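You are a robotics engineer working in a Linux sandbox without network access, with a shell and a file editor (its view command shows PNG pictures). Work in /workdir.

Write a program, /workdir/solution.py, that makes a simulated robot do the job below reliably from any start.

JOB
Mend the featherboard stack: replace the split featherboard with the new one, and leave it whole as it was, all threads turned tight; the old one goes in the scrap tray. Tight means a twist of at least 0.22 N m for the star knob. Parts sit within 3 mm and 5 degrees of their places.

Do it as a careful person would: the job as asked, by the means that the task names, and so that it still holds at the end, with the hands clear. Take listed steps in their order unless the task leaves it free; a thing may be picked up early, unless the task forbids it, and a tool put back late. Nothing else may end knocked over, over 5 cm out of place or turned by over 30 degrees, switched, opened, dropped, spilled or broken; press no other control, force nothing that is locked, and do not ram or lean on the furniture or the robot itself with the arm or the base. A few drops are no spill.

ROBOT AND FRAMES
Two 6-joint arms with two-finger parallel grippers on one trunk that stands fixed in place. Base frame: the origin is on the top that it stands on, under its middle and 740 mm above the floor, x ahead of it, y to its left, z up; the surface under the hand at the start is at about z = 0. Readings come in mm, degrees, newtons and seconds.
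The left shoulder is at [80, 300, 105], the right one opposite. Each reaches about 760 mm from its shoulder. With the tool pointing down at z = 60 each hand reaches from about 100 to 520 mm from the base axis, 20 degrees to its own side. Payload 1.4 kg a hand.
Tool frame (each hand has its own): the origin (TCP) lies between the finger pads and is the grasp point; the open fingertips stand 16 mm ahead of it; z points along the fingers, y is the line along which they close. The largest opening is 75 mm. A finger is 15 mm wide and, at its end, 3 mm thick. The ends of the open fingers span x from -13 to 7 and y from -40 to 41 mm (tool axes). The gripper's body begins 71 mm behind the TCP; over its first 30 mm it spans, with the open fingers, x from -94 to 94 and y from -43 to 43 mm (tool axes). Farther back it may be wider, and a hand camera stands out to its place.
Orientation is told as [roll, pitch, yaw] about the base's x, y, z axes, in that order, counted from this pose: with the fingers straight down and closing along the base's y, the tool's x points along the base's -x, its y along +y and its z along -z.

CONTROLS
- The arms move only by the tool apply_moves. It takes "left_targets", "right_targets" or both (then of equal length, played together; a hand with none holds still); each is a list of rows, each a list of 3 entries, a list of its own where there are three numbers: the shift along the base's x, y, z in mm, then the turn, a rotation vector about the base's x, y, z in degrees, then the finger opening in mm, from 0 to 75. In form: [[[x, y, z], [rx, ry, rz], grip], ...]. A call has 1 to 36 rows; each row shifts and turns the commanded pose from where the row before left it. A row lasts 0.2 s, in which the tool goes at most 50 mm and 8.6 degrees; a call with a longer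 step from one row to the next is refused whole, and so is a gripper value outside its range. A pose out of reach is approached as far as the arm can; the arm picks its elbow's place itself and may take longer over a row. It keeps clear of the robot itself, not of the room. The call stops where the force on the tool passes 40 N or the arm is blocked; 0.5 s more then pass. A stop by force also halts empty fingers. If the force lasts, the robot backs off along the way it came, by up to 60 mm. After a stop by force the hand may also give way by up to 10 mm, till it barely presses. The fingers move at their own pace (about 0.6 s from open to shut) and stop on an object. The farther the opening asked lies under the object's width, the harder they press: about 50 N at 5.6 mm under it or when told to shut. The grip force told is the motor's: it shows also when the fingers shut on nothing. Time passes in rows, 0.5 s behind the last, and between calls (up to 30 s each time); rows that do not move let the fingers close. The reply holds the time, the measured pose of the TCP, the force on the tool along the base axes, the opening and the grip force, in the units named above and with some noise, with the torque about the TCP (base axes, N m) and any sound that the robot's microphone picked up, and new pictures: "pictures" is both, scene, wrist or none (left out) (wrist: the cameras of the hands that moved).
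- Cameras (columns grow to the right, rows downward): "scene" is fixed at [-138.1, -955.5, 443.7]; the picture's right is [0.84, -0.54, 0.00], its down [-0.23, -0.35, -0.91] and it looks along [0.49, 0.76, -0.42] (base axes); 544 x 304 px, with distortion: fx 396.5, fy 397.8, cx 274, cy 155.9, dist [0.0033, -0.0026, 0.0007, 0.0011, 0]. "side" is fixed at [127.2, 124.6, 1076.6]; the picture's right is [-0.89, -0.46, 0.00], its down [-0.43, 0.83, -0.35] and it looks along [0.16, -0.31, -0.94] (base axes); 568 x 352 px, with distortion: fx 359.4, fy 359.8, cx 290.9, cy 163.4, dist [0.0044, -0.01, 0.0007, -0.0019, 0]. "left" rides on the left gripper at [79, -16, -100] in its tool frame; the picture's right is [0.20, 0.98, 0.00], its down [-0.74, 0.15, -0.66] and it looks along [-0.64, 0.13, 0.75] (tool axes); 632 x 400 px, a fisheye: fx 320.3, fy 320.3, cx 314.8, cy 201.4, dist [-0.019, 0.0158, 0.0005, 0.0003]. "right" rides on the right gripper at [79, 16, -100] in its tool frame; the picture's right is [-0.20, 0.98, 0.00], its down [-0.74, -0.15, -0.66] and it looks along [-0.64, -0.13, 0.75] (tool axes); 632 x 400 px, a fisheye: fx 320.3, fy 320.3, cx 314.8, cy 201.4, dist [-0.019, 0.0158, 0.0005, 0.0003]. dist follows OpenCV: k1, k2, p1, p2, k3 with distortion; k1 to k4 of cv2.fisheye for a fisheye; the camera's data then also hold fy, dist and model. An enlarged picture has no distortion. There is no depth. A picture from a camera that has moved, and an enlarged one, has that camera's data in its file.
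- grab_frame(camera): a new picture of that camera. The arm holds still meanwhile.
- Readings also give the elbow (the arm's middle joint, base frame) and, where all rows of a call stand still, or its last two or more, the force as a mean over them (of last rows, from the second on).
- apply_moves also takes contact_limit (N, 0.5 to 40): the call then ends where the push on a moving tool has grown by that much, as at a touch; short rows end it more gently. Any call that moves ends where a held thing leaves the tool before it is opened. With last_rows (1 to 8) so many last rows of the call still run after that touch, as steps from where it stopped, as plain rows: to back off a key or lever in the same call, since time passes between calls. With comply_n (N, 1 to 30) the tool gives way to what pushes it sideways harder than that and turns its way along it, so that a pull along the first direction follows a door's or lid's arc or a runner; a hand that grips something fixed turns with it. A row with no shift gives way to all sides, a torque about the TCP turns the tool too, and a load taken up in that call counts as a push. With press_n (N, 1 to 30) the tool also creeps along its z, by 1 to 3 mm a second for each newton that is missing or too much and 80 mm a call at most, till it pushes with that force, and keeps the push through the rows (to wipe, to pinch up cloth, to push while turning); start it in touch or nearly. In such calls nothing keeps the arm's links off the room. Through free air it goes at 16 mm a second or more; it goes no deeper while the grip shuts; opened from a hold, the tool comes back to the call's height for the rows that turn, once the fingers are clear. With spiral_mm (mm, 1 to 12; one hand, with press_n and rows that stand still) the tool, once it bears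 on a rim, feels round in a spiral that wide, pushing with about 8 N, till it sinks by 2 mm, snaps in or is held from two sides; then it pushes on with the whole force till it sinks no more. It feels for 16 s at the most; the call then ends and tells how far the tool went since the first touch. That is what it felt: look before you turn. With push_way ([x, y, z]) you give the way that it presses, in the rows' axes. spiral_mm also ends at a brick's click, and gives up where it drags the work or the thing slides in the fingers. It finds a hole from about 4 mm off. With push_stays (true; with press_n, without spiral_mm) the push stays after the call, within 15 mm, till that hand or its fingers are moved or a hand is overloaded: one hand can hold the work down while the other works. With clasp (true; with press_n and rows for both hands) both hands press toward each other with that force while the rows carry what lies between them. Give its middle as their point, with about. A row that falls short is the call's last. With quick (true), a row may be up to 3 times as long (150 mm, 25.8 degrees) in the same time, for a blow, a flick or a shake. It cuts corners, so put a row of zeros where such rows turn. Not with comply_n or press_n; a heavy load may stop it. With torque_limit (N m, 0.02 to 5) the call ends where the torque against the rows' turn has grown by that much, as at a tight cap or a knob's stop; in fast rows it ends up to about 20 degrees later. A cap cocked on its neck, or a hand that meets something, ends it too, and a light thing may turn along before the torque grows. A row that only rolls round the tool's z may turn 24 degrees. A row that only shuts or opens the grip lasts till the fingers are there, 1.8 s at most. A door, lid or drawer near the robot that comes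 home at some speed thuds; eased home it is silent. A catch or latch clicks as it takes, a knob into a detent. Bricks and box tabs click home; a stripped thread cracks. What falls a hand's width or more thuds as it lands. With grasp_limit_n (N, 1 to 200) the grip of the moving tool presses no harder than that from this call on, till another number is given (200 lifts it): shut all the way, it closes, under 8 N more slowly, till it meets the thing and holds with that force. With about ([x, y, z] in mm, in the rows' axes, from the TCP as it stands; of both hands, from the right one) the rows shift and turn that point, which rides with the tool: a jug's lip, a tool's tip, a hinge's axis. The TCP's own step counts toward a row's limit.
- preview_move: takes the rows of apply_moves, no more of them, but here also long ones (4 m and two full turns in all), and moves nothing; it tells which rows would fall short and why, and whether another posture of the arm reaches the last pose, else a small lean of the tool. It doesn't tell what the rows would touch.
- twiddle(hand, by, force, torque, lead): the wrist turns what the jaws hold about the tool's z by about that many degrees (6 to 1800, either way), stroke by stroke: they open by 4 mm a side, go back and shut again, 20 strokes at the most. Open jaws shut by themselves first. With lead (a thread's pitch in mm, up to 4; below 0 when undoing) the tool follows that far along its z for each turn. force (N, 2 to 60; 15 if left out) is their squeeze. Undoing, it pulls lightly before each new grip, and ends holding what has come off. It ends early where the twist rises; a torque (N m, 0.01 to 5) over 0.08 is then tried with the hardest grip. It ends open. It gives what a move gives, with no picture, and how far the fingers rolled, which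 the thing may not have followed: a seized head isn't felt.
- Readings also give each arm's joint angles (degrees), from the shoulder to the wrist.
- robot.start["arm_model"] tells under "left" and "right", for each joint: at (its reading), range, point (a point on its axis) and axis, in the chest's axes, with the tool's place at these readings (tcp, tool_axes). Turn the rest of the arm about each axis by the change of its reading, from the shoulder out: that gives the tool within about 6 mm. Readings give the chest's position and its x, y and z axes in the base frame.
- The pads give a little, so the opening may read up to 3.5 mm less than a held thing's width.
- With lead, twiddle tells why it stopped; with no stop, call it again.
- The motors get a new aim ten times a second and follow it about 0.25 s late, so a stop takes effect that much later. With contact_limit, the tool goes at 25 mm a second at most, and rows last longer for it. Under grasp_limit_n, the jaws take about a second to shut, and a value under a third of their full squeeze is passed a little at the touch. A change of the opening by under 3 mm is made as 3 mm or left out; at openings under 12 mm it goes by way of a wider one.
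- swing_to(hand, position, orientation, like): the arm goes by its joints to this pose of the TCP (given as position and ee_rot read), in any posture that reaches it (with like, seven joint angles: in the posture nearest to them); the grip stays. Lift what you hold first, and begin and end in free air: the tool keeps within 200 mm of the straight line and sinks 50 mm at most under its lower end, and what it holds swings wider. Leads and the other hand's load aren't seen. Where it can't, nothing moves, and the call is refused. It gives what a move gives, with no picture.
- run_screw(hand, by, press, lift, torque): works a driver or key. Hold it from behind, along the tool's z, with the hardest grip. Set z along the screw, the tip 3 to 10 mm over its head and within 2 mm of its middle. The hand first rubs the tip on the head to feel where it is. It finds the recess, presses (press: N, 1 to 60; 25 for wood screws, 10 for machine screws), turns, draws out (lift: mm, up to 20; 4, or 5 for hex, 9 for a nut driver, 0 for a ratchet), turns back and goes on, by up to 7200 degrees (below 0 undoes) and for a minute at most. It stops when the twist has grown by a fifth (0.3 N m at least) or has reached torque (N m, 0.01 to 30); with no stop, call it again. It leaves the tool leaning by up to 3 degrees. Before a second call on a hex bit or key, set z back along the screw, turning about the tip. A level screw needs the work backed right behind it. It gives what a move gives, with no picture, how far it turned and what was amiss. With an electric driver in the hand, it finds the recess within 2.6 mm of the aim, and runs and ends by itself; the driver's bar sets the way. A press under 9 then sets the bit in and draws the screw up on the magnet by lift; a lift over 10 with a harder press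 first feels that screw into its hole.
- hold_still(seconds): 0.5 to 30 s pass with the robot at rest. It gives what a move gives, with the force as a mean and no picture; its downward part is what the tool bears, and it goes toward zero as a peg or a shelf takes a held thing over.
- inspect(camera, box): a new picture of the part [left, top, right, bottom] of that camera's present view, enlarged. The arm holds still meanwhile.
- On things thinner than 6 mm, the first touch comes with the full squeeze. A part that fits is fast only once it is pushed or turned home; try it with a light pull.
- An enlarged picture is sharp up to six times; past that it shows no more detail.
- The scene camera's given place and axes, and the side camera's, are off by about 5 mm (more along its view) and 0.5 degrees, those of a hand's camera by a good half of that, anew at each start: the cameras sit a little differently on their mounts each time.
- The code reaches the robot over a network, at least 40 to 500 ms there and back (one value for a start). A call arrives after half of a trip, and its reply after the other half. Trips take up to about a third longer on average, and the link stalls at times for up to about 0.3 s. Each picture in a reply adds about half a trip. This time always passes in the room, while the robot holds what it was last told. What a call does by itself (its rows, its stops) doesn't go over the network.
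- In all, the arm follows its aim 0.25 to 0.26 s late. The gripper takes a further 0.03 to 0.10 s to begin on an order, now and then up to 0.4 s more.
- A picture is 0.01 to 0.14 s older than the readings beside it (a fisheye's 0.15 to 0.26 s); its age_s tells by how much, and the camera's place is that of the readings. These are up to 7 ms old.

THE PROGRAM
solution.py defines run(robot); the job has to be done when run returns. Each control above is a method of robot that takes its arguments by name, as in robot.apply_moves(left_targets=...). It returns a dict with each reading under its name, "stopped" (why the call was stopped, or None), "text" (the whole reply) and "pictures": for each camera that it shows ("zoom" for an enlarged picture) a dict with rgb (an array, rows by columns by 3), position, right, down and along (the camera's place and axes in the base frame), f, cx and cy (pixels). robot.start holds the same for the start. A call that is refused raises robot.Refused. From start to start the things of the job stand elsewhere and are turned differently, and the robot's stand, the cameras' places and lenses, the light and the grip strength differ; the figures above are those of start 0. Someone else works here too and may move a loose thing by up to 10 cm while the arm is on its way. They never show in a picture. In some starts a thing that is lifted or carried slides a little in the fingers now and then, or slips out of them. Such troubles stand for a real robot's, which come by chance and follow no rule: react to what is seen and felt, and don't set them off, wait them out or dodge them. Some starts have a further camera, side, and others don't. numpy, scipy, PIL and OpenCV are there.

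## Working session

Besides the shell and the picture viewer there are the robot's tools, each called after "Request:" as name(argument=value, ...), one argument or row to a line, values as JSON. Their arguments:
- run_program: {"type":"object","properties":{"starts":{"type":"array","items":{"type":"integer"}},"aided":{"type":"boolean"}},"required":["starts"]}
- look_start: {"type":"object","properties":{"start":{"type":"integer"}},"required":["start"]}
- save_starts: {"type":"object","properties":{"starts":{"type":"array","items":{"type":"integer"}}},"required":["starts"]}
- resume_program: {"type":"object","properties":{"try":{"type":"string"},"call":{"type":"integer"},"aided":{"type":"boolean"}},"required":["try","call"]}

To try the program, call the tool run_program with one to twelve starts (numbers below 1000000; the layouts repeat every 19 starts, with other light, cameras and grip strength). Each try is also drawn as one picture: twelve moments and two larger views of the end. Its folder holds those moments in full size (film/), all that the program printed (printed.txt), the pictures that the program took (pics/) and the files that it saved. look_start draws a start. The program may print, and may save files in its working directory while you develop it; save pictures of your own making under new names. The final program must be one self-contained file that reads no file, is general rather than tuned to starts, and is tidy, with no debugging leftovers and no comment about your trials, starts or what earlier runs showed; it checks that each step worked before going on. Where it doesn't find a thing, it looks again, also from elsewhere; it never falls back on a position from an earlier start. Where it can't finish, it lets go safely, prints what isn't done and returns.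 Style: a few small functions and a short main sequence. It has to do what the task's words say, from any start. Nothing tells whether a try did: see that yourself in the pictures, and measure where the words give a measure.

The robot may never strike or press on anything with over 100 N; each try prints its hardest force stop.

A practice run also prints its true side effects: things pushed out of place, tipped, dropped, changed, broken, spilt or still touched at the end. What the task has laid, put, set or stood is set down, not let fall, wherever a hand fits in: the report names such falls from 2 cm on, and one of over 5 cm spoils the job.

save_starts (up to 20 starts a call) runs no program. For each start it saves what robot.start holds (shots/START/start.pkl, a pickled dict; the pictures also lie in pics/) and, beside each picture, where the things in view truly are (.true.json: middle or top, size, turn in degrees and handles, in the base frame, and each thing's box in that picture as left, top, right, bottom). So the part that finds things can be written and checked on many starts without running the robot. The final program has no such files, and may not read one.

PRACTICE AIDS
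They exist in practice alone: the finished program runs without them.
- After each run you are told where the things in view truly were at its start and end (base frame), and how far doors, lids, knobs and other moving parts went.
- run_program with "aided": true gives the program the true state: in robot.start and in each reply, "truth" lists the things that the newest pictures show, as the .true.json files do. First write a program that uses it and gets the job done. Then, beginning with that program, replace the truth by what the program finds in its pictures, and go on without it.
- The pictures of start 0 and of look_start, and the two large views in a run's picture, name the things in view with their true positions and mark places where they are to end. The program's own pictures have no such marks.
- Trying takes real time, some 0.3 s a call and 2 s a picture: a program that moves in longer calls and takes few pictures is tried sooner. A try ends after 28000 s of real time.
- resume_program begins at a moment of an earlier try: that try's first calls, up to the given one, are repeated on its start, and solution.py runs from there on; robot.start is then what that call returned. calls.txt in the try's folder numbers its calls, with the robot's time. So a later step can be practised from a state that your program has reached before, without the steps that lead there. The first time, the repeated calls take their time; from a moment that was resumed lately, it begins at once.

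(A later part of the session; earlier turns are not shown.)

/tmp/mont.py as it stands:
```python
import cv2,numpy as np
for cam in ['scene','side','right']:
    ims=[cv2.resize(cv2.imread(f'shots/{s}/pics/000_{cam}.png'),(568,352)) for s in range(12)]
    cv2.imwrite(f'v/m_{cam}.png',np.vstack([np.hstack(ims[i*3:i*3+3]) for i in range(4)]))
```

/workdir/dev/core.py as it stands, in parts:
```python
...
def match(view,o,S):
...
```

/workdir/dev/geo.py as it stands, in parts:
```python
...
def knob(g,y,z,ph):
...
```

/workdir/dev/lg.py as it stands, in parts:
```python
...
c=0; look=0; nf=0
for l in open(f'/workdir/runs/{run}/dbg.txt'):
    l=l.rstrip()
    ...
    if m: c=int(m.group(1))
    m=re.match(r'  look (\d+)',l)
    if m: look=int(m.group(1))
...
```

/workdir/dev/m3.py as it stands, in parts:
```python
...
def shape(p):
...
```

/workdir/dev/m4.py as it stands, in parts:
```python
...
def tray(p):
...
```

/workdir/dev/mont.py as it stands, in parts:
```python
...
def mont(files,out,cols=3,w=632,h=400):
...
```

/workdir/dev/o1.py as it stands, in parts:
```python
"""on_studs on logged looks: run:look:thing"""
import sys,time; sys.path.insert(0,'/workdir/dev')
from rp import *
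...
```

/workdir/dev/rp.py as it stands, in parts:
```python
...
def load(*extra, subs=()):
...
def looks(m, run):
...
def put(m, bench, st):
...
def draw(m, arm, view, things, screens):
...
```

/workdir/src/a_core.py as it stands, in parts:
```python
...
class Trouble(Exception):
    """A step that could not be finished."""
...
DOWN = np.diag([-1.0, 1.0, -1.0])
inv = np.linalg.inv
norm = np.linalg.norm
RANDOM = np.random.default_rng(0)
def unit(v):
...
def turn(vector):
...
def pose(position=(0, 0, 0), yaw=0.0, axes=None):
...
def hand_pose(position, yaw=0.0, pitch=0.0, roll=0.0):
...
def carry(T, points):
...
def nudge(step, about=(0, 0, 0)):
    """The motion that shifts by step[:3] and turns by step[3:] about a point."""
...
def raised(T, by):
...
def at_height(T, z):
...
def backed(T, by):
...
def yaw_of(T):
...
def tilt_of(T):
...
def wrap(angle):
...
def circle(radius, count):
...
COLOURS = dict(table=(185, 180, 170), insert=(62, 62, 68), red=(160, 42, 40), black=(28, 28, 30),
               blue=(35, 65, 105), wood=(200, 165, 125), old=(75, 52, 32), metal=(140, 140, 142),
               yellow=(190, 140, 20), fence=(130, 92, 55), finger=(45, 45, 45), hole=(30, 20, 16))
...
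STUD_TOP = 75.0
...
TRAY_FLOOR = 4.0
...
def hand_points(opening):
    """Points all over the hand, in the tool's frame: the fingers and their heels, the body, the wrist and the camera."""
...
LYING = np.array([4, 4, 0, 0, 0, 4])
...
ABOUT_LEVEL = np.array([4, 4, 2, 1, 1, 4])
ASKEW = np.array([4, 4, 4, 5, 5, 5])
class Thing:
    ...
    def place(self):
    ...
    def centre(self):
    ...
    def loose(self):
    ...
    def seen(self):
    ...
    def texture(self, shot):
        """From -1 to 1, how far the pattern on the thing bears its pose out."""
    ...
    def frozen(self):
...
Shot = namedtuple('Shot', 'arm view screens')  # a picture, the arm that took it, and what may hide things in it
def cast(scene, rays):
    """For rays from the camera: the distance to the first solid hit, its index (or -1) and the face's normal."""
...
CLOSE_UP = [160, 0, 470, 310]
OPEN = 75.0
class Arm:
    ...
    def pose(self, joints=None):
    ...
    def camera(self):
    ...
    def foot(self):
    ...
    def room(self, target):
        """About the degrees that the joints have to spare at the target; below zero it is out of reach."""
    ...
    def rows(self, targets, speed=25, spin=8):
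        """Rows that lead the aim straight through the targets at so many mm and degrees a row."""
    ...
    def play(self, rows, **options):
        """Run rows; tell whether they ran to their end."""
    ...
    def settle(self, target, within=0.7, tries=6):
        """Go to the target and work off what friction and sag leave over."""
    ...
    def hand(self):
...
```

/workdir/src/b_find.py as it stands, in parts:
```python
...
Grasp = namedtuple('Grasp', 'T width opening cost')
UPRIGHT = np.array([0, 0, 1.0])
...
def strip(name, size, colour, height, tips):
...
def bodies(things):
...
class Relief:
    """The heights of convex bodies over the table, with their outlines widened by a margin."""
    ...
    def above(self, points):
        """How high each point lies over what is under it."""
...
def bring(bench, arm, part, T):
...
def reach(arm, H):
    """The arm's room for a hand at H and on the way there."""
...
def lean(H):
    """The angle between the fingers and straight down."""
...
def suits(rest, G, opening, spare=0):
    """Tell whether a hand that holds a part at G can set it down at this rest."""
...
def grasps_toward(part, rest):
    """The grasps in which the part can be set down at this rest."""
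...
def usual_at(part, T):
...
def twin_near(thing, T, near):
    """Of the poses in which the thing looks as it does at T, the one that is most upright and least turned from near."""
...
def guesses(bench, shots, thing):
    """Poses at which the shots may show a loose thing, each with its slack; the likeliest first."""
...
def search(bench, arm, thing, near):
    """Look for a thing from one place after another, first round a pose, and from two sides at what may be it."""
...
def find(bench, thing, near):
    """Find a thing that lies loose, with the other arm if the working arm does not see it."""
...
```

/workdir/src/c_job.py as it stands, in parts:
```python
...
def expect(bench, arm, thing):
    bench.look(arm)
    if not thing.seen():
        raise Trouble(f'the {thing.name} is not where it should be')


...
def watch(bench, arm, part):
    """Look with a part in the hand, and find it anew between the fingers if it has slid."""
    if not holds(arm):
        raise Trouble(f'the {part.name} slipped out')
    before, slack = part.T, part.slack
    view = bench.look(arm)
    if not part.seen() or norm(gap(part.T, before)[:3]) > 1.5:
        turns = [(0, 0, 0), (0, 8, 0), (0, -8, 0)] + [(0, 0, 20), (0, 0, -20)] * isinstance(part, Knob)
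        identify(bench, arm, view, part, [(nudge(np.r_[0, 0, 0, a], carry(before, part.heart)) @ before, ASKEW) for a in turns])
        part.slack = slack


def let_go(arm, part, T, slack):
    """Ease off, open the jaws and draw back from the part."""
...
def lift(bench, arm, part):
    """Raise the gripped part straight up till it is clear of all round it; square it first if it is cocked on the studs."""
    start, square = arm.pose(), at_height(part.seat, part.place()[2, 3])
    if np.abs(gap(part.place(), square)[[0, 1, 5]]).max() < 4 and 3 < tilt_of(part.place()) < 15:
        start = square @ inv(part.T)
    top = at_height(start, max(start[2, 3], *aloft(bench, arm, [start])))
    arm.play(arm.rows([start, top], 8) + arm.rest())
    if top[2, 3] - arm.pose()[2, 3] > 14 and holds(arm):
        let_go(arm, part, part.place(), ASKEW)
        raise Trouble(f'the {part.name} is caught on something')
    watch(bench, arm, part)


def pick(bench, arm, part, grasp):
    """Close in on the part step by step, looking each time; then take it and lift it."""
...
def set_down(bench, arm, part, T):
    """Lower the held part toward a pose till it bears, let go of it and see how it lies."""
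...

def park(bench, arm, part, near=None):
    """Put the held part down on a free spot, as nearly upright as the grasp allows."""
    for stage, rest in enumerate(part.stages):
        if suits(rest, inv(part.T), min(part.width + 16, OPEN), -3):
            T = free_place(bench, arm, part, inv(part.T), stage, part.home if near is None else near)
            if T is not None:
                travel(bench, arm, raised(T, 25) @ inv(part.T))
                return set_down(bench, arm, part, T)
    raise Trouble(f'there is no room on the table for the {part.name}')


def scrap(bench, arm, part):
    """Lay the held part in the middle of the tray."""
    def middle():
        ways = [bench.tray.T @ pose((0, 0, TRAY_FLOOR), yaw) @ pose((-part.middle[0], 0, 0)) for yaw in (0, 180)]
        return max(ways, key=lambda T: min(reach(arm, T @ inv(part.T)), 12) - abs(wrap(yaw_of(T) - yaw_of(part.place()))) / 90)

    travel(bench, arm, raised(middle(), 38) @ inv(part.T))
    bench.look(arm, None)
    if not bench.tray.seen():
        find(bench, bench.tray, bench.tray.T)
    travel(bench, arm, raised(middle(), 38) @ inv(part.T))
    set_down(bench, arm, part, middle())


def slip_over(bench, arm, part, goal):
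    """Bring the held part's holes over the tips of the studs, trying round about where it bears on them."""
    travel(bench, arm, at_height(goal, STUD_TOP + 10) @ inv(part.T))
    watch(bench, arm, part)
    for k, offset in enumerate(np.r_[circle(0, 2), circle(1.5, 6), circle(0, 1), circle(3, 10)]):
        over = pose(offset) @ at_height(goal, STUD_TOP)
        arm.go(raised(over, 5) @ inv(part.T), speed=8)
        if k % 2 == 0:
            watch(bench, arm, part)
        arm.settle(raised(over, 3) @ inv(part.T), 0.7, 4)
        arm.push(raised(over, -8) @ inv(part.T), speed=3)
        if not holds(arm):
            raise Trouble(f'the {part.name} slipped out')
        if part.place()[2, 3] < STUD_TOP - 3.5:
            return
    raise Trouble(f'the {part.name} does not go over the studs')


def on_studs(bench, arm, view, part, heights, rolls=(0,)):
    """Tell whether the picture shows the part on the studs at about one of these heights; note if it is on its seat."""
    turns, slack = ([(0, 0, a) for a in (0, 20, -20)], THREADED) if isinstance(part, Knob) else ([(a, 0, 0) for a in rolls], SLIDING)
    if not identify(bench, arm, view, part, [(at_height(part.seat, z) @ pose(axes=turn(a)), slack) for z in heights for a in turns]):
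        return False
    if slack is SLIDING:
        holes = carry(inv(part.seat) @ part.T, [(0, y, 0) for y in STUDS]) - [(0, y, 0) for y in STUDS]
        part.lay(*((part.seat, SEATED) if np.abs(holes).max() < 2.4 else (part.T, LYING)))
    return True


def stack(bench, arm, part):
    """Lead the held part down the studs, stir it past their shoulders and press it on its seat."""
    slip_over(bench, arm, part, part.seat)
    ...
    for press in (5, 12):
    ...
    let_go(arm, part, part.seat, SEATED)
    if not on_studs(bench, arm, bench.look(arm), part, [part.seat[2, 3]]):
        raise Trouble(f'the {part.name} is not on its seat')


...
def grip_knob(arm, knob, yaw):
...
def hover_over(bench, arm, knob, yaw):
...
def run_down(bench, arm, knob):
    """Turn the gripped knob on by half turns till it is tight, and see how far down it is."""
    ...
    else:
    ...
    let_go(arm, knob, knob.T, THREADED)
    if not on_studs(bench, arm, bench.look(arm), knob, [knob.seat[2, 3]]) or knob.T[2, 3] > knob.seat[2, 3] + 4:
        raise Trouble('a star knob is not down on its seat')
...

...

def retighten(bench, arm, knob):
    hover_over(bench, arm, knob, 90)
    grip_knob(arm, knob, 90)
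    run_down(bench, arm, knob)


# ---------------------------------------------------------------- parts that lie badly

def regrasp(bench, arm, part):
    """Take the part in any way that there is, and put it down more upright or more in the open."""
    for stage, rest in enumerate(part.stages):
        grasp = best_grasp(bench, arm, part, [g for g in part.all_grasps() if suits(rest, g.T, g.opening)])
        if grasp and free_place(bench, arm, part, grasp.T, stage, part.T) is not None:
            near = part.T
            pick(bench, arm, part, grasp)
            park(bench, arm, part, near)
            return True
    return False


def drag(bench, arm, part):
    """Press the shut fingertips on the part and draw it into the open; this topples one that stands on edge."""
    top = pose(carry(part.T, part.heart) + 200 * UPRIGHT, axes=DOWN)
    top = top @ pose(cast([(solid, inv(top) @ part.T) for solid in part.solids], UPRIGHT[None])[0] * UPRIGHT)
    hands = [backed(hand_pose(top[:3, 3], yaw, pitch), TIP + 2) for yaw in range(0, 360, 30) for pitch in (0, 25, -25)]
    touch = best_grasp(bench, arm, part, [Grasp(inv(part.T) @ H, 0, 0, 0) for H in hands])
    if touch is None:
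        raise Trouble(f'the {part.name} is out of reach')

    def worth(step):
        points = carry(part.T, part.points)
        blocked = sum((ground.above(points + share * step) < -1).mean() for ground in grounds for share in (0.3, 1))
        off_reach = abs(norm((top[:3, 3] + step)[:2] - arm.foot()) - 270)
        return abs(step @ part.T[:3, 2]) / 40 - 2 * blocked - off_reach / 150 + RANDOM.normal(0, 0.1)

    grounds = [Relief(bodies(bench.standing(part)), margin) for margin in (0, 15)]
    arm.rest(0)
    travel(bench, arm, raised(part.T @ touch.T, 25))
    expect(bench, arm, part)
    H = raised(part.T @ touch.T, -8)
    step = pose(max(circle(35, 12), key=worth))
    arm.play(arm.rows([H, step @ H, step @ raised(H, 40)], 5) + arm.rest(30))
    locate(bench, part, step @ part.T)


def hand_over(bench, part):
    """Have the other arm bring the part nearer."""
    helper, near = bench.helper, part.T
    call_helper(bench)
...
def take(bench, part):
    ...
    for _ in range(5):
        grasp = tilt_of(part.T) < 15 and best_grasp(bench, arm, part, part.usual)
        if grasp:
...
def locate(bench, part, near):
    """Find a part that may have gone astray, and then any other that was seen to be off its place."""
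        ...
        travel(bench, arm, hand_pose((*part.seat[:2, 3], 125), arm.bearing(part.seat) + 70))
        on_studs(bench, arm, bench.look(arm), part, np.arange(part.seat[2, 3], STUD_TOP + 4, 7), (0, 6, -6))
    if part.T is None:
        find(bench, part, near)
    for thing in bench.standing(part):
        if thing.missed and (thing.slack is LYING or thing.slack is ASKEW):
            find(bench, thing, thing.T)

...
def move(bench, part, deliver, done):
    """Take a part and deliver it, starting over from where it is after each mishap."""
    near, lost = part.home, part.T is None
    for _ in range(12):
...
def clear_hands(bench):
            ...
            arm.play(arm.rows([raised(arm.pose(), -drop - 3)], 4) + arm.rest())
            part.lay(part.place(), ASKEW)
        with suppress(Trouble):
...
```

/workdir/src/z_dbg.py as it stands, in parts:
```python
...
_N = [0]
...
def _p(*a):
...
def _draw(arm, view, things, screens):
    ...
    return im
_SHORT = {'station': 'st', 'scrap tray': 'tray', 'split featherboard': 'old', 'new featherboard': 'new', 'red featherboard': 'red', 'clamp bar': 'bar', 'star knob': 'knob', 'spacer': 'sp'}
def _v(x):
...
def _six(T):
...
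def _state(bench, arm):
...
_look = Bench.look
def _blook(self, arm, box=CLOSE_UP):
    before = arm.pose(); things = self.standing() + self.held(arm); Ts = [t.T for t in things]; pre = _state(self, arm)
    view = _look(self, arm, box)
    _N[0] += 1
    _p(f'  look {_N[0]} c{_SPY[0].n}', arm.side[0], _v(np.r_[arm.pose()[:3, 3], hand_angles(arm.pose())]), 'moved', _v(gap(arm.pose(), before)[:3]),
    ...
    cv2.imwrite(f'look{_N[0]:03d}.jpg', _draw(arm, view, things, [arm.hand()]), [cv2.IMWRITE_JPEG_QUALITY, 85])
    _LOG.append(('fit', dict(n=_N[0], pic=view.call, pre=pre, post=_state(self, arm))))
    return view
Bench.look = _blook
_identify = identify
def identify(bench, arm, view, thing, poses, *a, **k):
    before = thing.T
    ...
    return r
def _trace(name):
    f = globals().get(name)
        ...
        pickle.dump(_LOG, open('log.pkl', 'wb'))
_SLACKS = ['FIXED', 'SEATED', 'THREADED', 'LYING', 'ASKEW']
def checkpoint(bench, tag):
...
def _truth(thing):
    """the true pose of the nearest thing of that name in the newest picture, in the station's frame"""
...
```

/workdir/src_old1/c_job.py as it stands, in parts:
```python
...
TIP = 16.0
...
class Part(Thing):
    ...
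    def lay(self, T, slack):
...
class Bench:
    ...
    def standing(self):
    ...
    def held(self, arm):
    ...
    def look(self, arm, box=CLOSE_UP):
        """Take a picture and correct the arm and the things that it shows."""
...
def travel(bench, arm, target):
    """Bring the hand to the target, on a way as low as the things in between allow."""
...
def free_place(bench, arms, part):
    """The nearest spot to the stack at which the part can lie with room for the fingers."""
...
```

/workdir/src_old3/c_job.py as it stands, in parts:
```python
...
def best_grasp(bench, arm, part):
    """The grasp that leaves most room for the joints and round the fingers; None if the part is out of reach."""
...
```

```bash
cd /workdir; python3 - <<'EOF'
p='src/c_job.py'; s=open(p).read()
def rep(a,b):
    global s
    assert s.count(a)==1,(s.count(a),a)
    s=s.replace(a,b)
def between(a,b,new):
    global s
    i=s.index(a); j=s.index(b,i)
    s=s[:i]+new+s[j:]
rep('''    bench.look(arm)
    if not thing.seen():
        raise Trouble(f'the {thing.name} is not where it should be')''','''    bench.look(arm)
    if thing.missed:
        raise Trouble(f'the {thing.name} is not where it should be')''')
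rep('''    view = bench.look(arm)
    if not part.seen() or''','''    shot = bench.look(arm, subject=part)
    if not part.seen() or''')
rep("identify(bench, arm, view, part, [(nudge(np.r_[0, 0, 0, a], carry(before","identify(bench, [shot], part, [(nudge(np.r_[0, 0, 0, a], carry(before")
between('def park(','def slip_over','''def park(bench, arm, part, near=None):
    """Put the held part down on a free spot, as nearly upright as the grasp allows."""
    for stage, rest in enumerate(part.stages):
        if suits(rest, inv(part.T), min(part.width + 16, OPEN), 4):
            T = free_place(bench, arm, part, inv(part.T), stage, part.home if near is None else near)
            if T is not None:
                bring(bench, arm, part, raised(T, 25))
                return set_down(bench, arm, part, T)
    raise Trouble(f'there is no room on the table for the {part.name}')


def scrap(bench, arm, part):
    """Lay the held part in the middle of the tray."""
    def middle():
        rest = min(part.stages, key=lambda rest: lean(rest @ inv(part.T)))
        ways = [bench.tray.T @ pose((0, 0, TRAY_FLOOR), yaw) @ pose((-part.middle[0], 0, 0)) @ rest for yaw in (0, 180)]
        return max(ways, key=lambda T: min(reach(arm, T @ inv(part.T)), 12) - abs(wrap(yaw_of(T) - yaw_of(part.place()))) / 90)

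    bring(bench, arm, part, raised(middle(), 38))
    bench.look(arm, None)
    if not bench.tray.seen():
        find(bench, bench.tray, bench.tray.T)
    bring(bench, arm, part, raised(middle(), 38))
    set_down(bench, arm, part, middle())


''')
rep("    travel(bench, arm, at_height(goal, STUD_TOP + 10) @ inv(part.T))\n","    bring(bench, arm, part, at_height(goal, STUD_TOP + 10))\n")
rep('''def on_studs(bench, arm, view, part, heights, rolls=(0,)):
    """Tell whether the picture shows the part on the studs at about one of these heights; note if it is on its seat."""''',
'''def on_studs(bench, arm, part, heights, rolls=(0,)):
    """Look whether the part is on the studs at about one of these heights; note if it is on its seat."""''')
rep("    if not identify(bench, arm, view, part, [(at_height(part.seat, z) @ pose(axes=turn(a)), slack) for z in heights for a in turns]):",
    "    tries = [(at_height(part.seat, z) @ pose(axes=turn(a)), slack) for z in heights for a in turns]\n    if not identify(bench, [bench.look(arm, subject=part)], part, tries):")
rep("on_studs(bench, arm, bench.look(arm), part, [part.seat[2, 3]])","on_studs(bench, arm, part, [part.seat[2, 3]])")
rep("on_studs(bench, arm, bench.look(arm), knob, [knob.seat[2, 3]])","on_studs(bench, arm, knob, [knob.seat[2, 3]])")
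rep("on_studs(bench, arm, bench.look(arm), part, np.arange","on_studs(bench, arm, part, np.arange")
between('def regrasp(','def hand_over','''def regrasp(bench, arm, part):
    """Take the part in any way that there is, and put it down more upright or more in the open."""
    near = part.T
    for stage, rest in enumerate(part.stages):
        grasp = best_grasp(bench, arm, part, grasps_toward(part, rest))
        if grasp and free_place(bench, arm, part, grasp.T, stage, near) is not None:
            pick(bench, arm, part, grasp)
            park(bench, arm, part, near)
            if isinstance(part, Knob) and tilt_of(part.T) > 15:
                locate(bench, part, part.T)
            return True
    return False


def drag_step(bench, arm, part, H):
    """The shift that takes the part, under a hand at H, into the open; one that stands on edge is toppled face up."""
    def worth(step):
        rubbing = max((ground.above(moved + share * step) < -1.5).mean() for share in np.linspace(0.1, 1, 10))
        cramped = (around.above(points + step) < -1).mean()
        off_reach = max(abs(norm((H[:3, 3] + step)[:2] - arm.foot()) - 280) - 60, 0)
        toppling = -unit(step) @ part.T[:3, 2] * (not isinstance(part, Knob))
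        return toppling - 30 * rubbing - 3 * cramped - off_reach / 40 - norm(step) / 200 + RANDOM.normal(0, 0.1)

    ground, around = (Relief(bodies(bench.standing(part)), margin) for margin in (0, 30))
    points = carry(part.T, part.points)
    moved = np.r_[points, carry(H, hand_points(0))[::8]]
    steps = sorted(np.vstack([circle(length, 24) for length in (30, 60, 100, 150)]), key=worth, reverse=True)
    return next((pose(step) for step in steps if arm.room(pose(step) @ H) > 2), np.eye(4))


def drag(bench, arm, part):
    """Press the shut fingertips on the part and draw it along."""
    top = pose(carry(part.T, part.heart) + 200 * UPRIGHT, axes=DOWN)
    top = top @ pose(cast([(solid, inv(top) @ part.T) for solid in part.solids], UPRIGHT[None])[0] * UPRIGHT)
    hands = [raised(backed(hand_pose(top[:3, 3], yaw, pitch, roll), TIP), 2) for yaw in range(0, 360, 20)
             for pitch, roll in [(0, 0), *circle(28, 8)[:, :2], *circle(54, 8)[:, :2]]]
    touch = best_grasp(bench, arm, part, [Grasp(inv(part.T) @ H, 0, 0, 0) for H in hands])
    if touch is None:
        raise Trouble(f'the {part.name} is out of reach')
    arm.rest(0)
    travel(bench, arm, raised(part.T @ touch.T, 25))
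    expect(bench, arm, part)
    arm.settle(raised(part.T @ touch.T, 6), 1.5, 3)
    step, H = drag_step(bench, arm, part, part.T @ touch.T), raised(part.T @ touch.T, -10)
    arm.play(arm.rows([H, step @ H, step @ raised(H, 40)], 6) + arm.rest() + arm.rest(40))
    locate(bench, part, step @ part.T)


''')
rep("grasp = tilt_of(part.T) < 15 and best_grasp(bench, arm, part, part.usual)","grasp = best_grasp(bench, arm, part, usual_at(part, part.T))")
rep('''    for thing in bench.standing(part):
        if thing.missed and (thing.slack is LYING or thing.slack is ASKEW):
            find(bench, thing, thing.T)''','''    for other in bench.parts:
        if other.missed and other.loose():
            find(bench, other, other.T)''')
rep("let_go(arm, part, part.place(), ASKEW)","let_go(arm, part, part.place(), ABOUT_LEVEL)")
rep("part.lay(part.place(), ASKEW)","part.lay(part.place(), ABOUT_LEVEL)")
rep("near, lost = part.home, part.T is None","near, lost = part.seat, part.T is None")
rep('''def retighten(bench, arm, knob):
    hover_over(bench, arm, knob, 90)
    grip_knob(arm, knob, 90)
    run_down(bench, arm, knob)
''','''def retighten(bench, arm, knob):
    try:
        hover_over(bench, arm, knob, 90)
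        grip_knob(arm, knob, 90)
        run_down(bench, arm, knob)
    except Trouble:
        knob.lay(None, LYING)
        move(bench, knob, screw_on, seated)
''')
open(p,'w').write(s)

p='src/z_dbg.py'; s=open(p).read()
rep('''def _blook(self, arm, box=CLOSE_UP):''','''def _blook(self, arm, box=CLOSE_UP, subject=None):''')
rep("    view = _look(self, arm, box)\n","    shot = _look(self, arm, box, subject); view = shot.view\n")
rep("post=_state(self, arm))))\n    return view","post=_state(self, arm))))\n    return shot")
between("def identify(bench, arm","def _trace",'''def identify(bench, shots, thing, poses):
    before = thing.T
    r = _identify(bench, shots, thing, poses)
    _p('  identify', thing.name, f'{len(shots)}x{len(poses)}', r, f'{thing.match:.2f}/{thing.edges}', _six(thing.place()) if thing.T is not None else None, f'tilt {tilt_of(thing.place()):.0f}' if r else '', 'PROPPED' * (thing.slack is ABOUT_LEVEL), '' if r else 'TRUE ' + _truth(thing))
    if r: cv2.imwrite(f'look{_N[0]:03d}i.jpg', _draw(shots[-1].arm, shots[-1].view, [thing], shots[-1].screens), [cv2.IMWRITE_JPEG_QUALITY, 85])
    return r
''')
rep("'LYING', 'ASKEW']","'LYING', 'ASKEW', 'ABOUT_LEVEL']")
open(p,'w').write(s)
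EOF
cat > dev/f4.py <<'EOF'
"""two-view finder on the logged finds: f4.py run[:look] ... (look = last look of the find)"""
import sys,time,re; sys.path.insert(0,'/workdir/dev')
from rp import *
from mont import mont
m=load()
np.set_printoptions(suppress=True,precision=0)
IDX={'scrap tray':1,'split featherboard':2,'new featherboard':3,'spacer':4,'red featherboard':5,'clamp bar':6,'star knob':7}
def finds(run):
    out=[];cur=None
    for l in open(f'/workdir/runs/{run}/dbg.txt'):
        g=re.match(r'> find (.*?) (\(| c)',l)
        if g: cur=[g.group(1).strip(),[]]
        g=re.match(r'  look (\d+)',l)
        if g and cur: cur[1].append(int(g.group(1)))
        if l.startswith('< find') and cur:
            out.append((cur[0],cur[1][-2:],l.split('mid')[1].strip())); cur=None
    return out
ims=[]; seen=set()
want={}
for a in sys.argv[1:]:
    r,*n=a.split(':'); want.setdefault(r,[]).extend(map(int,n))
for run in want:
    F=finds(run); need={n for f in F for n in f[1]}
    L={e['n']:(b,e,v) for b,e,v in looks(m,run) if e['n'] in need}
    for name,ns,res in F:
        true=res.split('TRUE')[1].rsplit('c',1)[0]
        if want[run] and ns[-1] not in want[run]: continue
        if not want[run] and (name=='scrap tray' or (run,true) in seen or not (re.search(r'tilt [1-9]',res))): continue
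        seen.add((run,true)); shots=[]
        for n in ns:
            bench,e,view=L[n]; arm=put(m,bench,e['post']); k=IDX[name]
            if k==7 and bench.things[7].T is not None: k=8
            th=bench.things[k]; th.T=None; th.holder=None
            shots.append(m.Shot(m.copy(arm),view,[t.frozen() for t in bench.standing()+bench.held(arm)+[arm.hand()]]))
        t=time.time(); tries=m.guesses(bench,shots,th); t1=time.time()
        ok=m.identify(bench,shots,th,tries); first=th.match
        if ok: m.identify(bench,shots,th,[(th.T@m.nudge(np.r_[0,0,0,h],th.middle),m.ASKEW) for h in 180*np.eye(4,3)])
        t2=time.time()
        if ok: th.T=m.twin_near(th,th.T,np.eye(4))
        print(run[-2:],ns[-1],name[:6],len(tries),f'{first:.2f}>{th.match:.2f}/{th.edges}',f'{th.centre()} tilt {m.tilt_of(th.T):.0f}' if ok else 'NO','P'*(th.slack is m.ABOUT_LEVEL),
              ' '.join(f'{th.texture(s):.2f}' for s in shots) if ok and 'feath' in name else '','| old',re.sub(r'\.\d','',res.split('TRUE')[0]),'| true',true,f'{t1-t:.0f}+{t2-t1:.0f}s',flush=True)
        if want[run]:
            for s in shots: ims.append(draw(m,s.arm,s.view,[th],s.screens) if ok else np.ascontiguousarray(s.view.image[...,::-1]).astype(np.uint8))
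if ims: mont(ims,'v/a.png',2 if len(ims)<=4 else 4,*( (632,400) if len(ims)<=4 else (395,250)))
EOF
nproc; (timeout 560 python3 dev/f4.py 026_start27 026_start37 026_start38 026_start40 > /tmp/a.txt 2>&1 &) ; timeout 560 python3 dev/f4.py 026_start31 026_start35 026_start39 2>&1 | cut -c1-210; sleep 5; cut -c1-210 /tmp/a.txt
```

```text
2
31 12 star k 15 0.95>0.94/170 [ -76. -108.   13.] tilt 0   | old (-75 -107 13) tilt 1  | true  (0 40 73 yaw 0 tilt 0) (-76 -108 13 yaw -178 tilt 0)  2+5s
31 100 split  11 0.00>0.00/0 NO   | old (48 -107 8) tilt 174  | true  (50 -108 7 yaw 179 tilt 0)  3+3s
31 112 split  10 0.00>0.00/0 NO   | old (50 -82 7) tilt 180  | true  (51 -83 7 yaw -180 tilt 0)  4+2s
31 171 split  10 0.78>0.79/393 [ -18. -145.   23.] tilt 19 P 0.60 0.67 | old (-18 -145 24) tilt 20  | true  (-19 -144 24 yaw 124 tilt 18)  4+4s
31 245 star k 15 0.93>0.93/153 [-197.  -25.   14.] tilt 180   | old (-197 -25 14) tilt 178  | true  (40 140 13 yaw -180 tilt 0) (-197 -26 13 yaw 1 tilt 180)  3+5s
35 22 star k 15 0.97>0.98/166 [ 28. 127.  13.] tilt 0   | old (28 126 12) tilt 1  | true  (28 126 13 yaw 179 tilt 0) (-122 -229 13 yaw -180 tilt 0)  3+6s
35 34 clamp  5 0.95>0.95/206 [ 0.  1. 58.] tilt 3 P  | old (0 1 60) tilt 9  | true  (0 0 56 yaw 0 tilt 0)  6+2s
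35 64 split  10 0.00>0.00/0 NO   | old (56 6 7) tilt 180  | true  (56 5 10 yaw 8 tilt 174)  3+3s
35 70 split  11 0.60>0.00/0 [57. -9. 10.] tilt 176 P 0.65 0.69 | old (57 -9 7) tilt 0  | true  (57 -9 10 yaw 7 tilt 175)  3+5s
39 23 clamp  7 0.92>0.93/327 [-67.   0.  17.] tilt 2 P  | old (-66 0 17) tilt 2  | true  (-67 0 18 yaw 1 tilt 0)  4+3s
39 60 split  17 0.00>0.00/0 NO   | old (53 -111 7) tilt 0  | true  (53 -111 7 yaw -6 tilt 180)  3+5s
39 63 split  15 0.82>0.82/218 [  48. -108.    7.] tilt 180  0.65 0.67 | old (47 -108 7) tilt 180  | true  (48 -108 7 yaw -5 tilt 180)  3+6s
39 66 split  14 0.79>0.82/209 [  48. -103.    7.] tilt 172 P 0.66 0.63 | old (48 -103 7) tilt 0  | true  (49 -103 7 yaw -5 tilt 180)  3+6s
39 69 split  13 0.93>0.93/151 [ 49. -98.   7.] tilt 180  0.69 0.71 | old (48 -97 7) tilt 180  | true  (49 -97 7 yaw -5 tilt 180)  3+5s
39 72 split  10 0.84>0.84/163 [ 49. -94.   7.] tilt 180  0.65 0.72 | old (49 -94 7) tilt 180  | true  (50 -93 7 yaw -4 tilt 180)  3+4s
39 75 split  15 0.82>0.92/224 [ 50. -90.   7.] tilt 180  0.65 0.69 | old (49 -89 7) tilt 180  | true  (50 -90 7 yaw -4 tilt 180)  3+5s
39 86 split  13 0.00>0.00/0 NO   | old (50 -84 7) tilt 180  | true  (50 -85 7 yaw -4 tilt 180)  2+3s
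39 89 split  14 0.00>0.00/0 NO   | old (50 -79 7) tilt 180  | true  (51 -79 7 yaw -4 tilt 180)  3+3s
39 92 split  11 0.95>0.95/218 [ 51. -74.   7.] tilt 180  0.68 0.67 | old (50 -73 7) tilt 180  | true  (51 -74 7 yaw -3 tilt 180)  3+3s
39 95 split  14 0.92>0.89/135 [ 49. -79.  10.] tilt 176 P 0.63 0.68 | old (50 -79 7) tilt 0  | true  (51 -79 7 yaw -3 tilt 180)  3+4s
39 98 split  12 0.85>0.84/215 [ 50. -71.   6.] tilt 171 P 0.63 0.61 | old (50 -71 7) tilt 180  | true  (51 -72 7 yaw -3 tilt 180)  3+5s
39 103 split  11 0.00>0.00/0 NO   | old (50 -78 7) tilt 180  | true  (51 -78 7 yaw -4 tilt 180)  4+3s
39 112 split  8 0.00>0.00/0 NO   | old (50 -86 7) tilt 0  | true  (50 -86 7 yaw -5 tilt 180)  3+2s
39 119 split  12 0.00>0.00/0 NO   | old (52 -77 7) tilt 0  | true  (51 -77 7 yaw -5 tilt 180)  3+3s
39 125 split  13 0.83>0.85/164 [ 50. -85.   9.] tilt 178 P 0.64 0.64 | old (50 -84 7) tilt 180  | true  (51 -84 7 yaw -6 tilt 180)  4+4s
39 129 split  8 0.00>0.00/0 NO   | old (50 -87 7) tilt 0  | true  (50 -87 7 yaw -8 tilt 180)  4+2s
39 137 split  14 0.80>0.80/230 [ 51. -82.   7.] tilt 180  0.69 0.69 | old (50 -81 7) tilt 180  | true  (51 -82 7 yaw -7 tilt 180)  4+5s
39 140 split  13 0.00>0.00/0 NO   | old (49 -91 7) tilt 180  | true  (50 -91 7 yaw -9 tilt 180)  4+3s
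39 177 split  9 0.89>0.89/242 [-164. -277.    7.] tilt 180  0.55 0.54 | old (-166 -277 7) tilt 180  | true  (-167 -275 7 yaw -30 tilt 180)  3+4s
39 209 split  9 0.90>0.89/243 [-163. -276.    7.] tilt 180  0.53 0.54 | old (-163 -276 7) tilt 180  | true  (-166 -273 7 yaw -30 tilt 180)  3+5s
39 241 split  9 0.89>0.89/244 [-164. -276.    7.] tilt 180  0.53 0.55 | old (-166 -276 7) tilt 180  | true  (-167 -274 7 yaw -30 tilt 180)  3+5s
39 270 split  9 0.92>0.89/158 [-164. -274.    7.] tilt 180  0.63 0.55 | old (-164 -271 7) tilt 0  | true  (-167 -272 7 yaw -28 tilt 180)  3+4s
39 298 red fe 13 0.92>0.92/364 [ 28. 105.  10.] tilt 9 P 0.58 0.79 | old (27 104 10) tilt 9  | true  (28 105 11 yaw 71 tilt 7)  3+5s
39 304 red fe 9 0.95>0.95/341 [ 22. 116.   9.] tilt 6 P 0.77 0.79 | old (21 116 7) tilt 0  | true  (21 116 10 yaw 76 tilt 6)  3+4s
27 16 star k 15 0.95>0.95/145 [ -9. 172.  13.] tilt 180   | old (-8 171 15) tilt 179  | true  (-8 172 13 yaw -30 tilt 180) (-112 -180 13 yaw 149 tilt 0)  3+6s
27 19 star k 15 0.86>0.89/123 [-30. 185.  13.] tilt 180   | old (-29 185 15) tilt 179  | true  (-29 185 13 yaw -30 tilt 180) (-112 -180 13 yaw 149 tilt 0)  3+5s
27 22 star k 15 0.91>0.91/120 [-49. 174.  13.] tilt 180   | old (-49 173 15) tilt 178  | true  (-48 174 13 yaw -30 tilt 180) (-112 -180 13 yaw 149 tilt 0)  3+5s
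27 25 star k 15 0.89>0.89/131 [-75. 176.  13.] tilt 180   | old (-75 175 15) tilt 179  | true  (-74 176 13 yaw -31 tilt 180) (-112 -180 13 yaw 149 tilt 0)  3+5s
27 30 star k 15 0.89>0.88/114 [-75. 149.  13.] tilt 180   | old (-77 149 16) tilt 152  | true  (-74 148 13 yaw -31 tilt 180) (-112 -180 13 yaw 149 tilt 0)  3+5s
27 33 star k 15 0.93>0.94/100 [-68. 144.  13.] tilt 180   | old (-67 144 14) tilt 179  | true  (-67 144 13 yaw -31 tilt 180) (-112 -180 13 yaw 149 tilt 0)  3+6s
27 41 star k 15 0.94>0.94/109 [-54. 118.  13.] tilt 180   | old (-53 118 14) tilt 178  | true  (-54 118 13 yaw -31 tilt 180) (-112 -180 13 yaw 149 tilt 0)  3+5s
27 46 star k 15 0.91>0.91/113 [-56. 146.  13.] tilt 180   | old (-55 146 14) tilt 179  | true  (-56 146 13 yaw -31 tilt 180) (-112 -180 13 yaw 149 tilt 0)  2+6s
27 49 star k 15 0.92>0.92/119 [-56. 121.  13.] tilt 180   | old (-55 121 15) tilt 172  | true  (-56 121 13 yaw -32 tilt 180) (-112 -180 13 yaw 149 tilt 0)  3+6s
27 54 star k 15 0.92>0.90/113 [-72. 148.  13.] tilt 180   | old (-72 148 15) tilt 171  | true  (-71 147 13 yaw -31 tilt 180) (-112 -180 13 yaw 149 tilt 0)  2+5s
27 57 star k 15 0.91>0.91/138 [-87. 174.  13.] tilt 180   | old (-86 173 14) tilt 179  | true  (-87 174 13 yaw -31 tilt 180) (-112 -180 13 yaw 149 tilt 0)  2+6s
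27 62 star k 15 0.92>0.91/133 [-110.  190.   13.] tilt 180   | old (-109 190 14) tilt 179  | true  (-110 190 13 yaw -33 tilt 180) (-112 -180 13 yaw 149 tilt 0)  3+6s
27 65 star k 15 0.96>0.95/110 [-87. 177.  13.] tilt 180   | old (-86 176 15) tilt 176  | true  (-87 176 13 yaw -33 tilt 180) (-112 -180 13 yaw 149 tilt 0)  3+6s
27 68 star k 15 0.93>0.93/109 [-63. 162.  13.] tilt 180   | old (-62 162 15) tilt 179  | true  (-62 162 13 yaw -33 tilt 180) (-112 -180 13 yaw 149 tilt 0)  3+6s
27 71 star k 15 0.93>0.92/109 [-49. 138.  13.] tilt 180   | old (-51 139 15) tilt 153  | true  (-49 137 13 yaw -33 tilt 180) (-112 -180 13 yaw 149 tilt 0)  2+5s
27 77 star k 15 0.90>0.87/121 [-75. 154.  13.] tilt 180   | old (-77 155 15) tilt 163  | true  (-74 154 13 yaw -33 tilt 180) (-112 -180 13 yaw 149 tilt 0)  2+4s
27 80 star k 15 0.94>0.94/113 [-50. 140.  13.] tilt 180   | old (-50 139 14) tilt 178  | true  (-50 139 13 yaw -33 tilt 180) (-112 -180 13 yaw 149 tilt 0)  2+4s
27 83 star k 15 0.90>0.90/118 [-73. 155.  13.] tilt 180   | old (-72 154 14) tilt 180  | true  (-73 155 13 yaw -33 tilt 180) (-112 -180 13 yaw 149 tilt 0)  3+4s
27 86 star k 15 0.90>0.89/108 [-65. 141.  13.] tilt 180   | old (-65 140 14) tilt 179  | true  (-65 140 13 yaw -32 tilt 180) (-112 -180 13 yaw 149 tilt 0)  3+4s
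27 89 star k 15 0.92>0.91/137 [-81. 166.  13.] tilt 180   | old (-80 166 14) tilt 179  | true  (-81 166 13 yaw -32 tilt 180) (-112 -180 13 yaw 149 tilt 0)  3+5s
27 94 star k 15 0.91>0.90/136 [-93. 185.  13.] tilt 180   | old (-92 184 14) tilt 179  | true  (-93 185 13 yaw -33 tilt 180) (-112 -180 13 yaw 149 tilt 0)  3+5s
27 97 star k 15 0.91>0.91/109 [-79. 159.  13.] tilt 180   | old (-79 158 16) tilt 171  | true  (-79 159 13 yaw -33 tilt 180) (-112 -180 13 yaw 149 tilt 0)  3+5s
27 100 star k 15 0.94>0.92/131 [-97. 171.  13.] tilt 180   | old (-96 171 15) tilt 172  | true  (-98 172 13 yaw -32 tilt 180) (-112 -180 13 yaw 149 tilt 0)  3+5s
27 103 star k 15 0.90>0.90/134 [-114.  200.   14.] tilt 180   | old (-114 200 14) tilt 179  | true  (-114 200 13 yaw -31 tilt 180) (-112 -180 13 yaw 149 tilt 0)  3+5s
27 106 star k 15 0.91>0.90/119 [-140.  215.   13.] tilt 180   | old (-140 215 14) tilt 179  | true  (-140 215 13 yaw -32 tilt 180) (-112 -180 13 yaw 149 tilt 0)  3+5s
27 111 star k 15 0.93>0.91/132 [-120.  203.   13.] tilt 180   | old (-120 202 14) tilt 179  | true  (-120 202 13 yaw -32 tilt 180) (-112 -180 13 yaw 149 tilt 0)  3+5s
27 114 star k 15 0.92>0.90/117 [-145.  204.   14.] tilt 180   | old (-144 203 14) tilt 179  | true  (-144 204 13 yaw -33 tilt 180) (-112 -180 13 yaw 149 tilt 0)  3+6s
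27 117 star k 15 0.95>0.94/115 [-149.  233.   13.] tilt 180   | old (-148 233 15) tilt 179  | true  (-147 232 13 yaw -33 tilt 180) (-112 -180 13 yaw 149 tilt 0)  3+6s
27 120 star k 15 0.88>0.87/123 [-133.  208.   13.] tilt 180   | old (-133 207 14) tilt 180  | true  (-133 207 13 yaw -33 tilt 180) (-112 -180 13 yaw 149 tilt 0)  2+6s
27 123 star k 15 0.96>0.96/103 [-115.  207.   13.] tilt 180   | old (-114 206 14) tilt 178  | true  (-115 207 13 yaw -34 tilt 180) (-112 -180 13 yaw 149 tilt 0)  3+5s
27 128 star k 15 0.93>0.90/124 [-142.  224.   13.] tilt 180   | old (-142 224 14) tilt 179  | true  (-142 224 13 yaw -34 tilt 180) (-112 -180 13 yaw 149 tilt 0)  3+5s
```

```bash
cd /workdir; python3 dev/f4.py 026_start31:100 026_start35:64 026_start39:86:60 2>&1 | cut -c1-200
```

```text
31 100 split  13 0.00>0.00/0 NO   | old (48 -107 8) tilt 174  | true  (50 -108 7 yaw 179 tilt 0)  3+3s
35 64 split  9 0.00>0.00/0 NO   | old (56 6 7) tilt 180  | true  (56 5 10 yaw 8 tilt 174)  3+2s
39 60 split  16 0.68>0.67/180 [  53. -111.    7.] tilt 180  0.61 0.60 | old (53 -111 7) tilt 0  | true  (53 -111 7 yaw -6 tilt 180)  4+6s
39 86 split  13 0.00>0.00/0 NO   | old (50 -84 7) tilt 180  | true  (50 -85 7 yaw -4 tilt 180)  4+3s
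```

View /workdir/v/a.png

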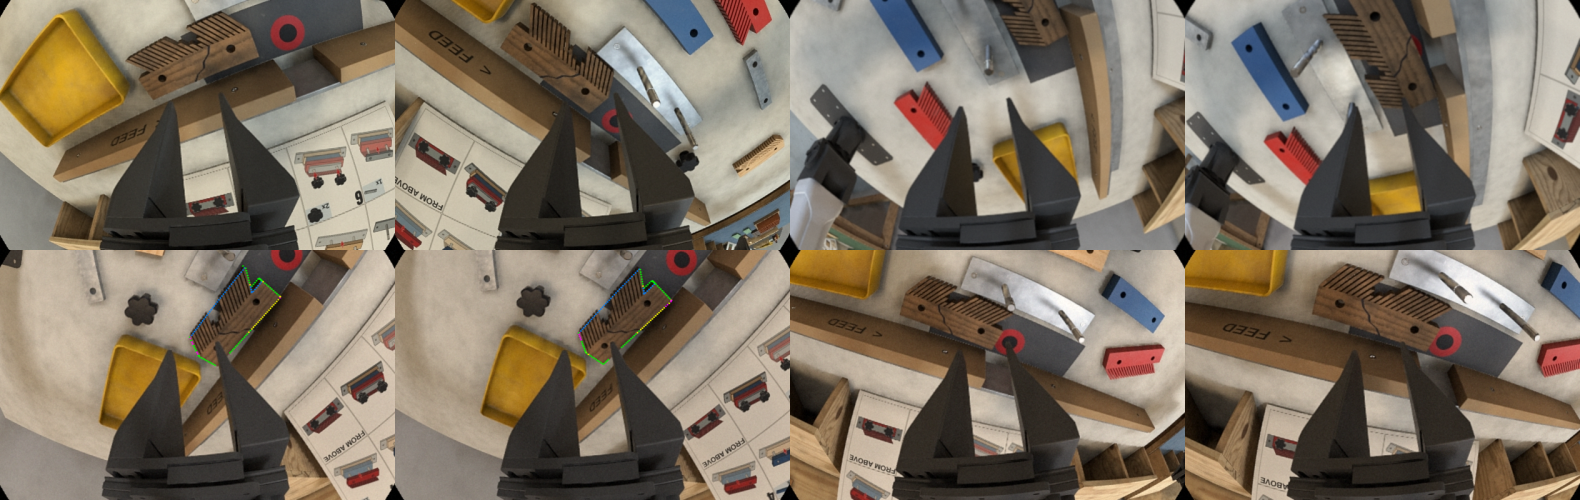

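```bash
cd /workdir; cat > dev/col.py <<'EOF'
"""measured colours of the solids, relative to the table"""
import sys; sys.path.insert(0,'/workdir/dev')
from rp import *
m=load(); from collections import defaultdict
np.set_printoptions(suppress=True,precision=0)
res=defaultdict(list)
for run in sys.argv[1:]:
    acc=defaultdict(list)
    for bench,e,view in looks(m,run):
        if view.fisheye is None and e['n']%3: continue
        arm=put(m,bench,e['post']); cam=arm.camera(); H,W=view.image.shape[:2]
        px=np.indices((H//6,W//6))[::-1].reshape(2,-1).T*6+3
        rays=view.rays(px) if view.fisheye is not None else m.unit(np.c_[(px-view.centre)/view.f,np.ones(len(px))])
        things=bench.standing()+bench.held(arm)+[arm.hand()]
        scene=[(s,m.inv(cam)@t.place()) for t in things for s in t.solids]
        d,hit,n=m.cast(scene,rays); up=n@cam[2,:3]; col=view.image[px[:,1],px[:,0]]; down=(rays@cam[:3,:3].T)[:,2]<-0.7
        names=np.array([s.colour for s,_ in scene]+['table'])[hit]
        if (down&(names=='table')).sum()<200: continue
        tab=np.median(col[down&(names=='table')],axis=0)
        if tab.mean()<110: continue
        for c in m.COLOURS:
            for k,sel in (('top',up>.8),('side',abs(up)<.3)):
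                s=sel&(names==c)&down
                if s.sum()>30: acc[c,k].append(np.median(col[s],axis=0)/tab*m.COLOURS['table'])
    for k,v in acc.items(): res[k].append(np.median(v,axis=0))
for k in sorted(res): print(k,m.COLOURS[k[0]],np.median(res[k],axis=0),np.min(res[k],axis=0),np.max(res[k],axis=0))
EOF
python3 dev/col.py 026_start31 026_start35 026_start39 026_start36 026_start40 025_start32 025_start28
```

```text
('black', 'side') (28, 28, 30) [42. 40. 38.] [39. 34. 32.] [46. 42. 40.]
('black', 'top') (28, 28, 30) [31. 29. 31.] [28. 26. 26.] [43. 39. 40.]
('blue', 'side') (35, 65, 105) [53. 61. 71.] [39. 50. 66.] [ 76.  85. 101.]
('blue', 'top') (35, 65, 105) [ 61.  91. 134.] [ 50.  76. 113.] [ 80. 114. 163.]
('fence', 'side') (130, 92, 55) [85. 67. 48.] [76. 60. 44.] [96. 75. 55.]
('fence', 'top') (130, 92, 55) [170. 139. 104.] [163. 130.  95.] [172. 145. 112.]
('finger', 'side') (45, 45, 45) [59. 55. 53.] [56. 53. 48.] [59. 57. 55.]
('hole', 'top') (30, 20, 16) [66. 43. 43.] [42. 35. 31.] [91. 69. 60.]
('insert', 'top') (62, 62, 68) [68. 65. 64.] [58. 58. 55.] [88. 76. 67.]
('metal', 'side') (140, 140, 142) [119. 110. 101.] [104.  96.  78.] [126. 122. 109.]
('metal', 'top') (140, 140, 142) [133. 135. 136.] [124. 105.  85.] [181. 175. 171.]
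('old', 'side') (75, 52, 32) [68. 55. 45.] [61. 48. 32.] [74. 62. 52.]
('old', 'top') (75, 52, 32) [92. 74. 56.] [81. 61. 48.] [105.  83.  62.]
('red', 'side') (160, 42, 40) [139.  64.  57.] [120.  44.  37.] [153.  80.  75.]
('red', 'top') (160, 42, 40) [144.  51.  48.] [118.  41.  37.] [165.  67.  54.]
('table', 'side') (185, 180, 170) [185. 180. 170.] [185. 180. 170.] [185. 180. 170.]
('wood', 'side') (200, 165, 125) [110.  86.  60.] [98. 79. 57.] [133. 105.  78.]
('wood', 'top') (200, 165, 125) [195. 161. 117.] [182. 150. 113.] [225. 185. 144.]
('yellow', 'side') (190, 140, 20) [140. 110.  27.] [97. 72. 10.] [148. 113.  60.]
('yellow', 'top') (190, 140, 20) [193. 145.  42.] [139. 112.  35.] [208. 161.  51.]
```

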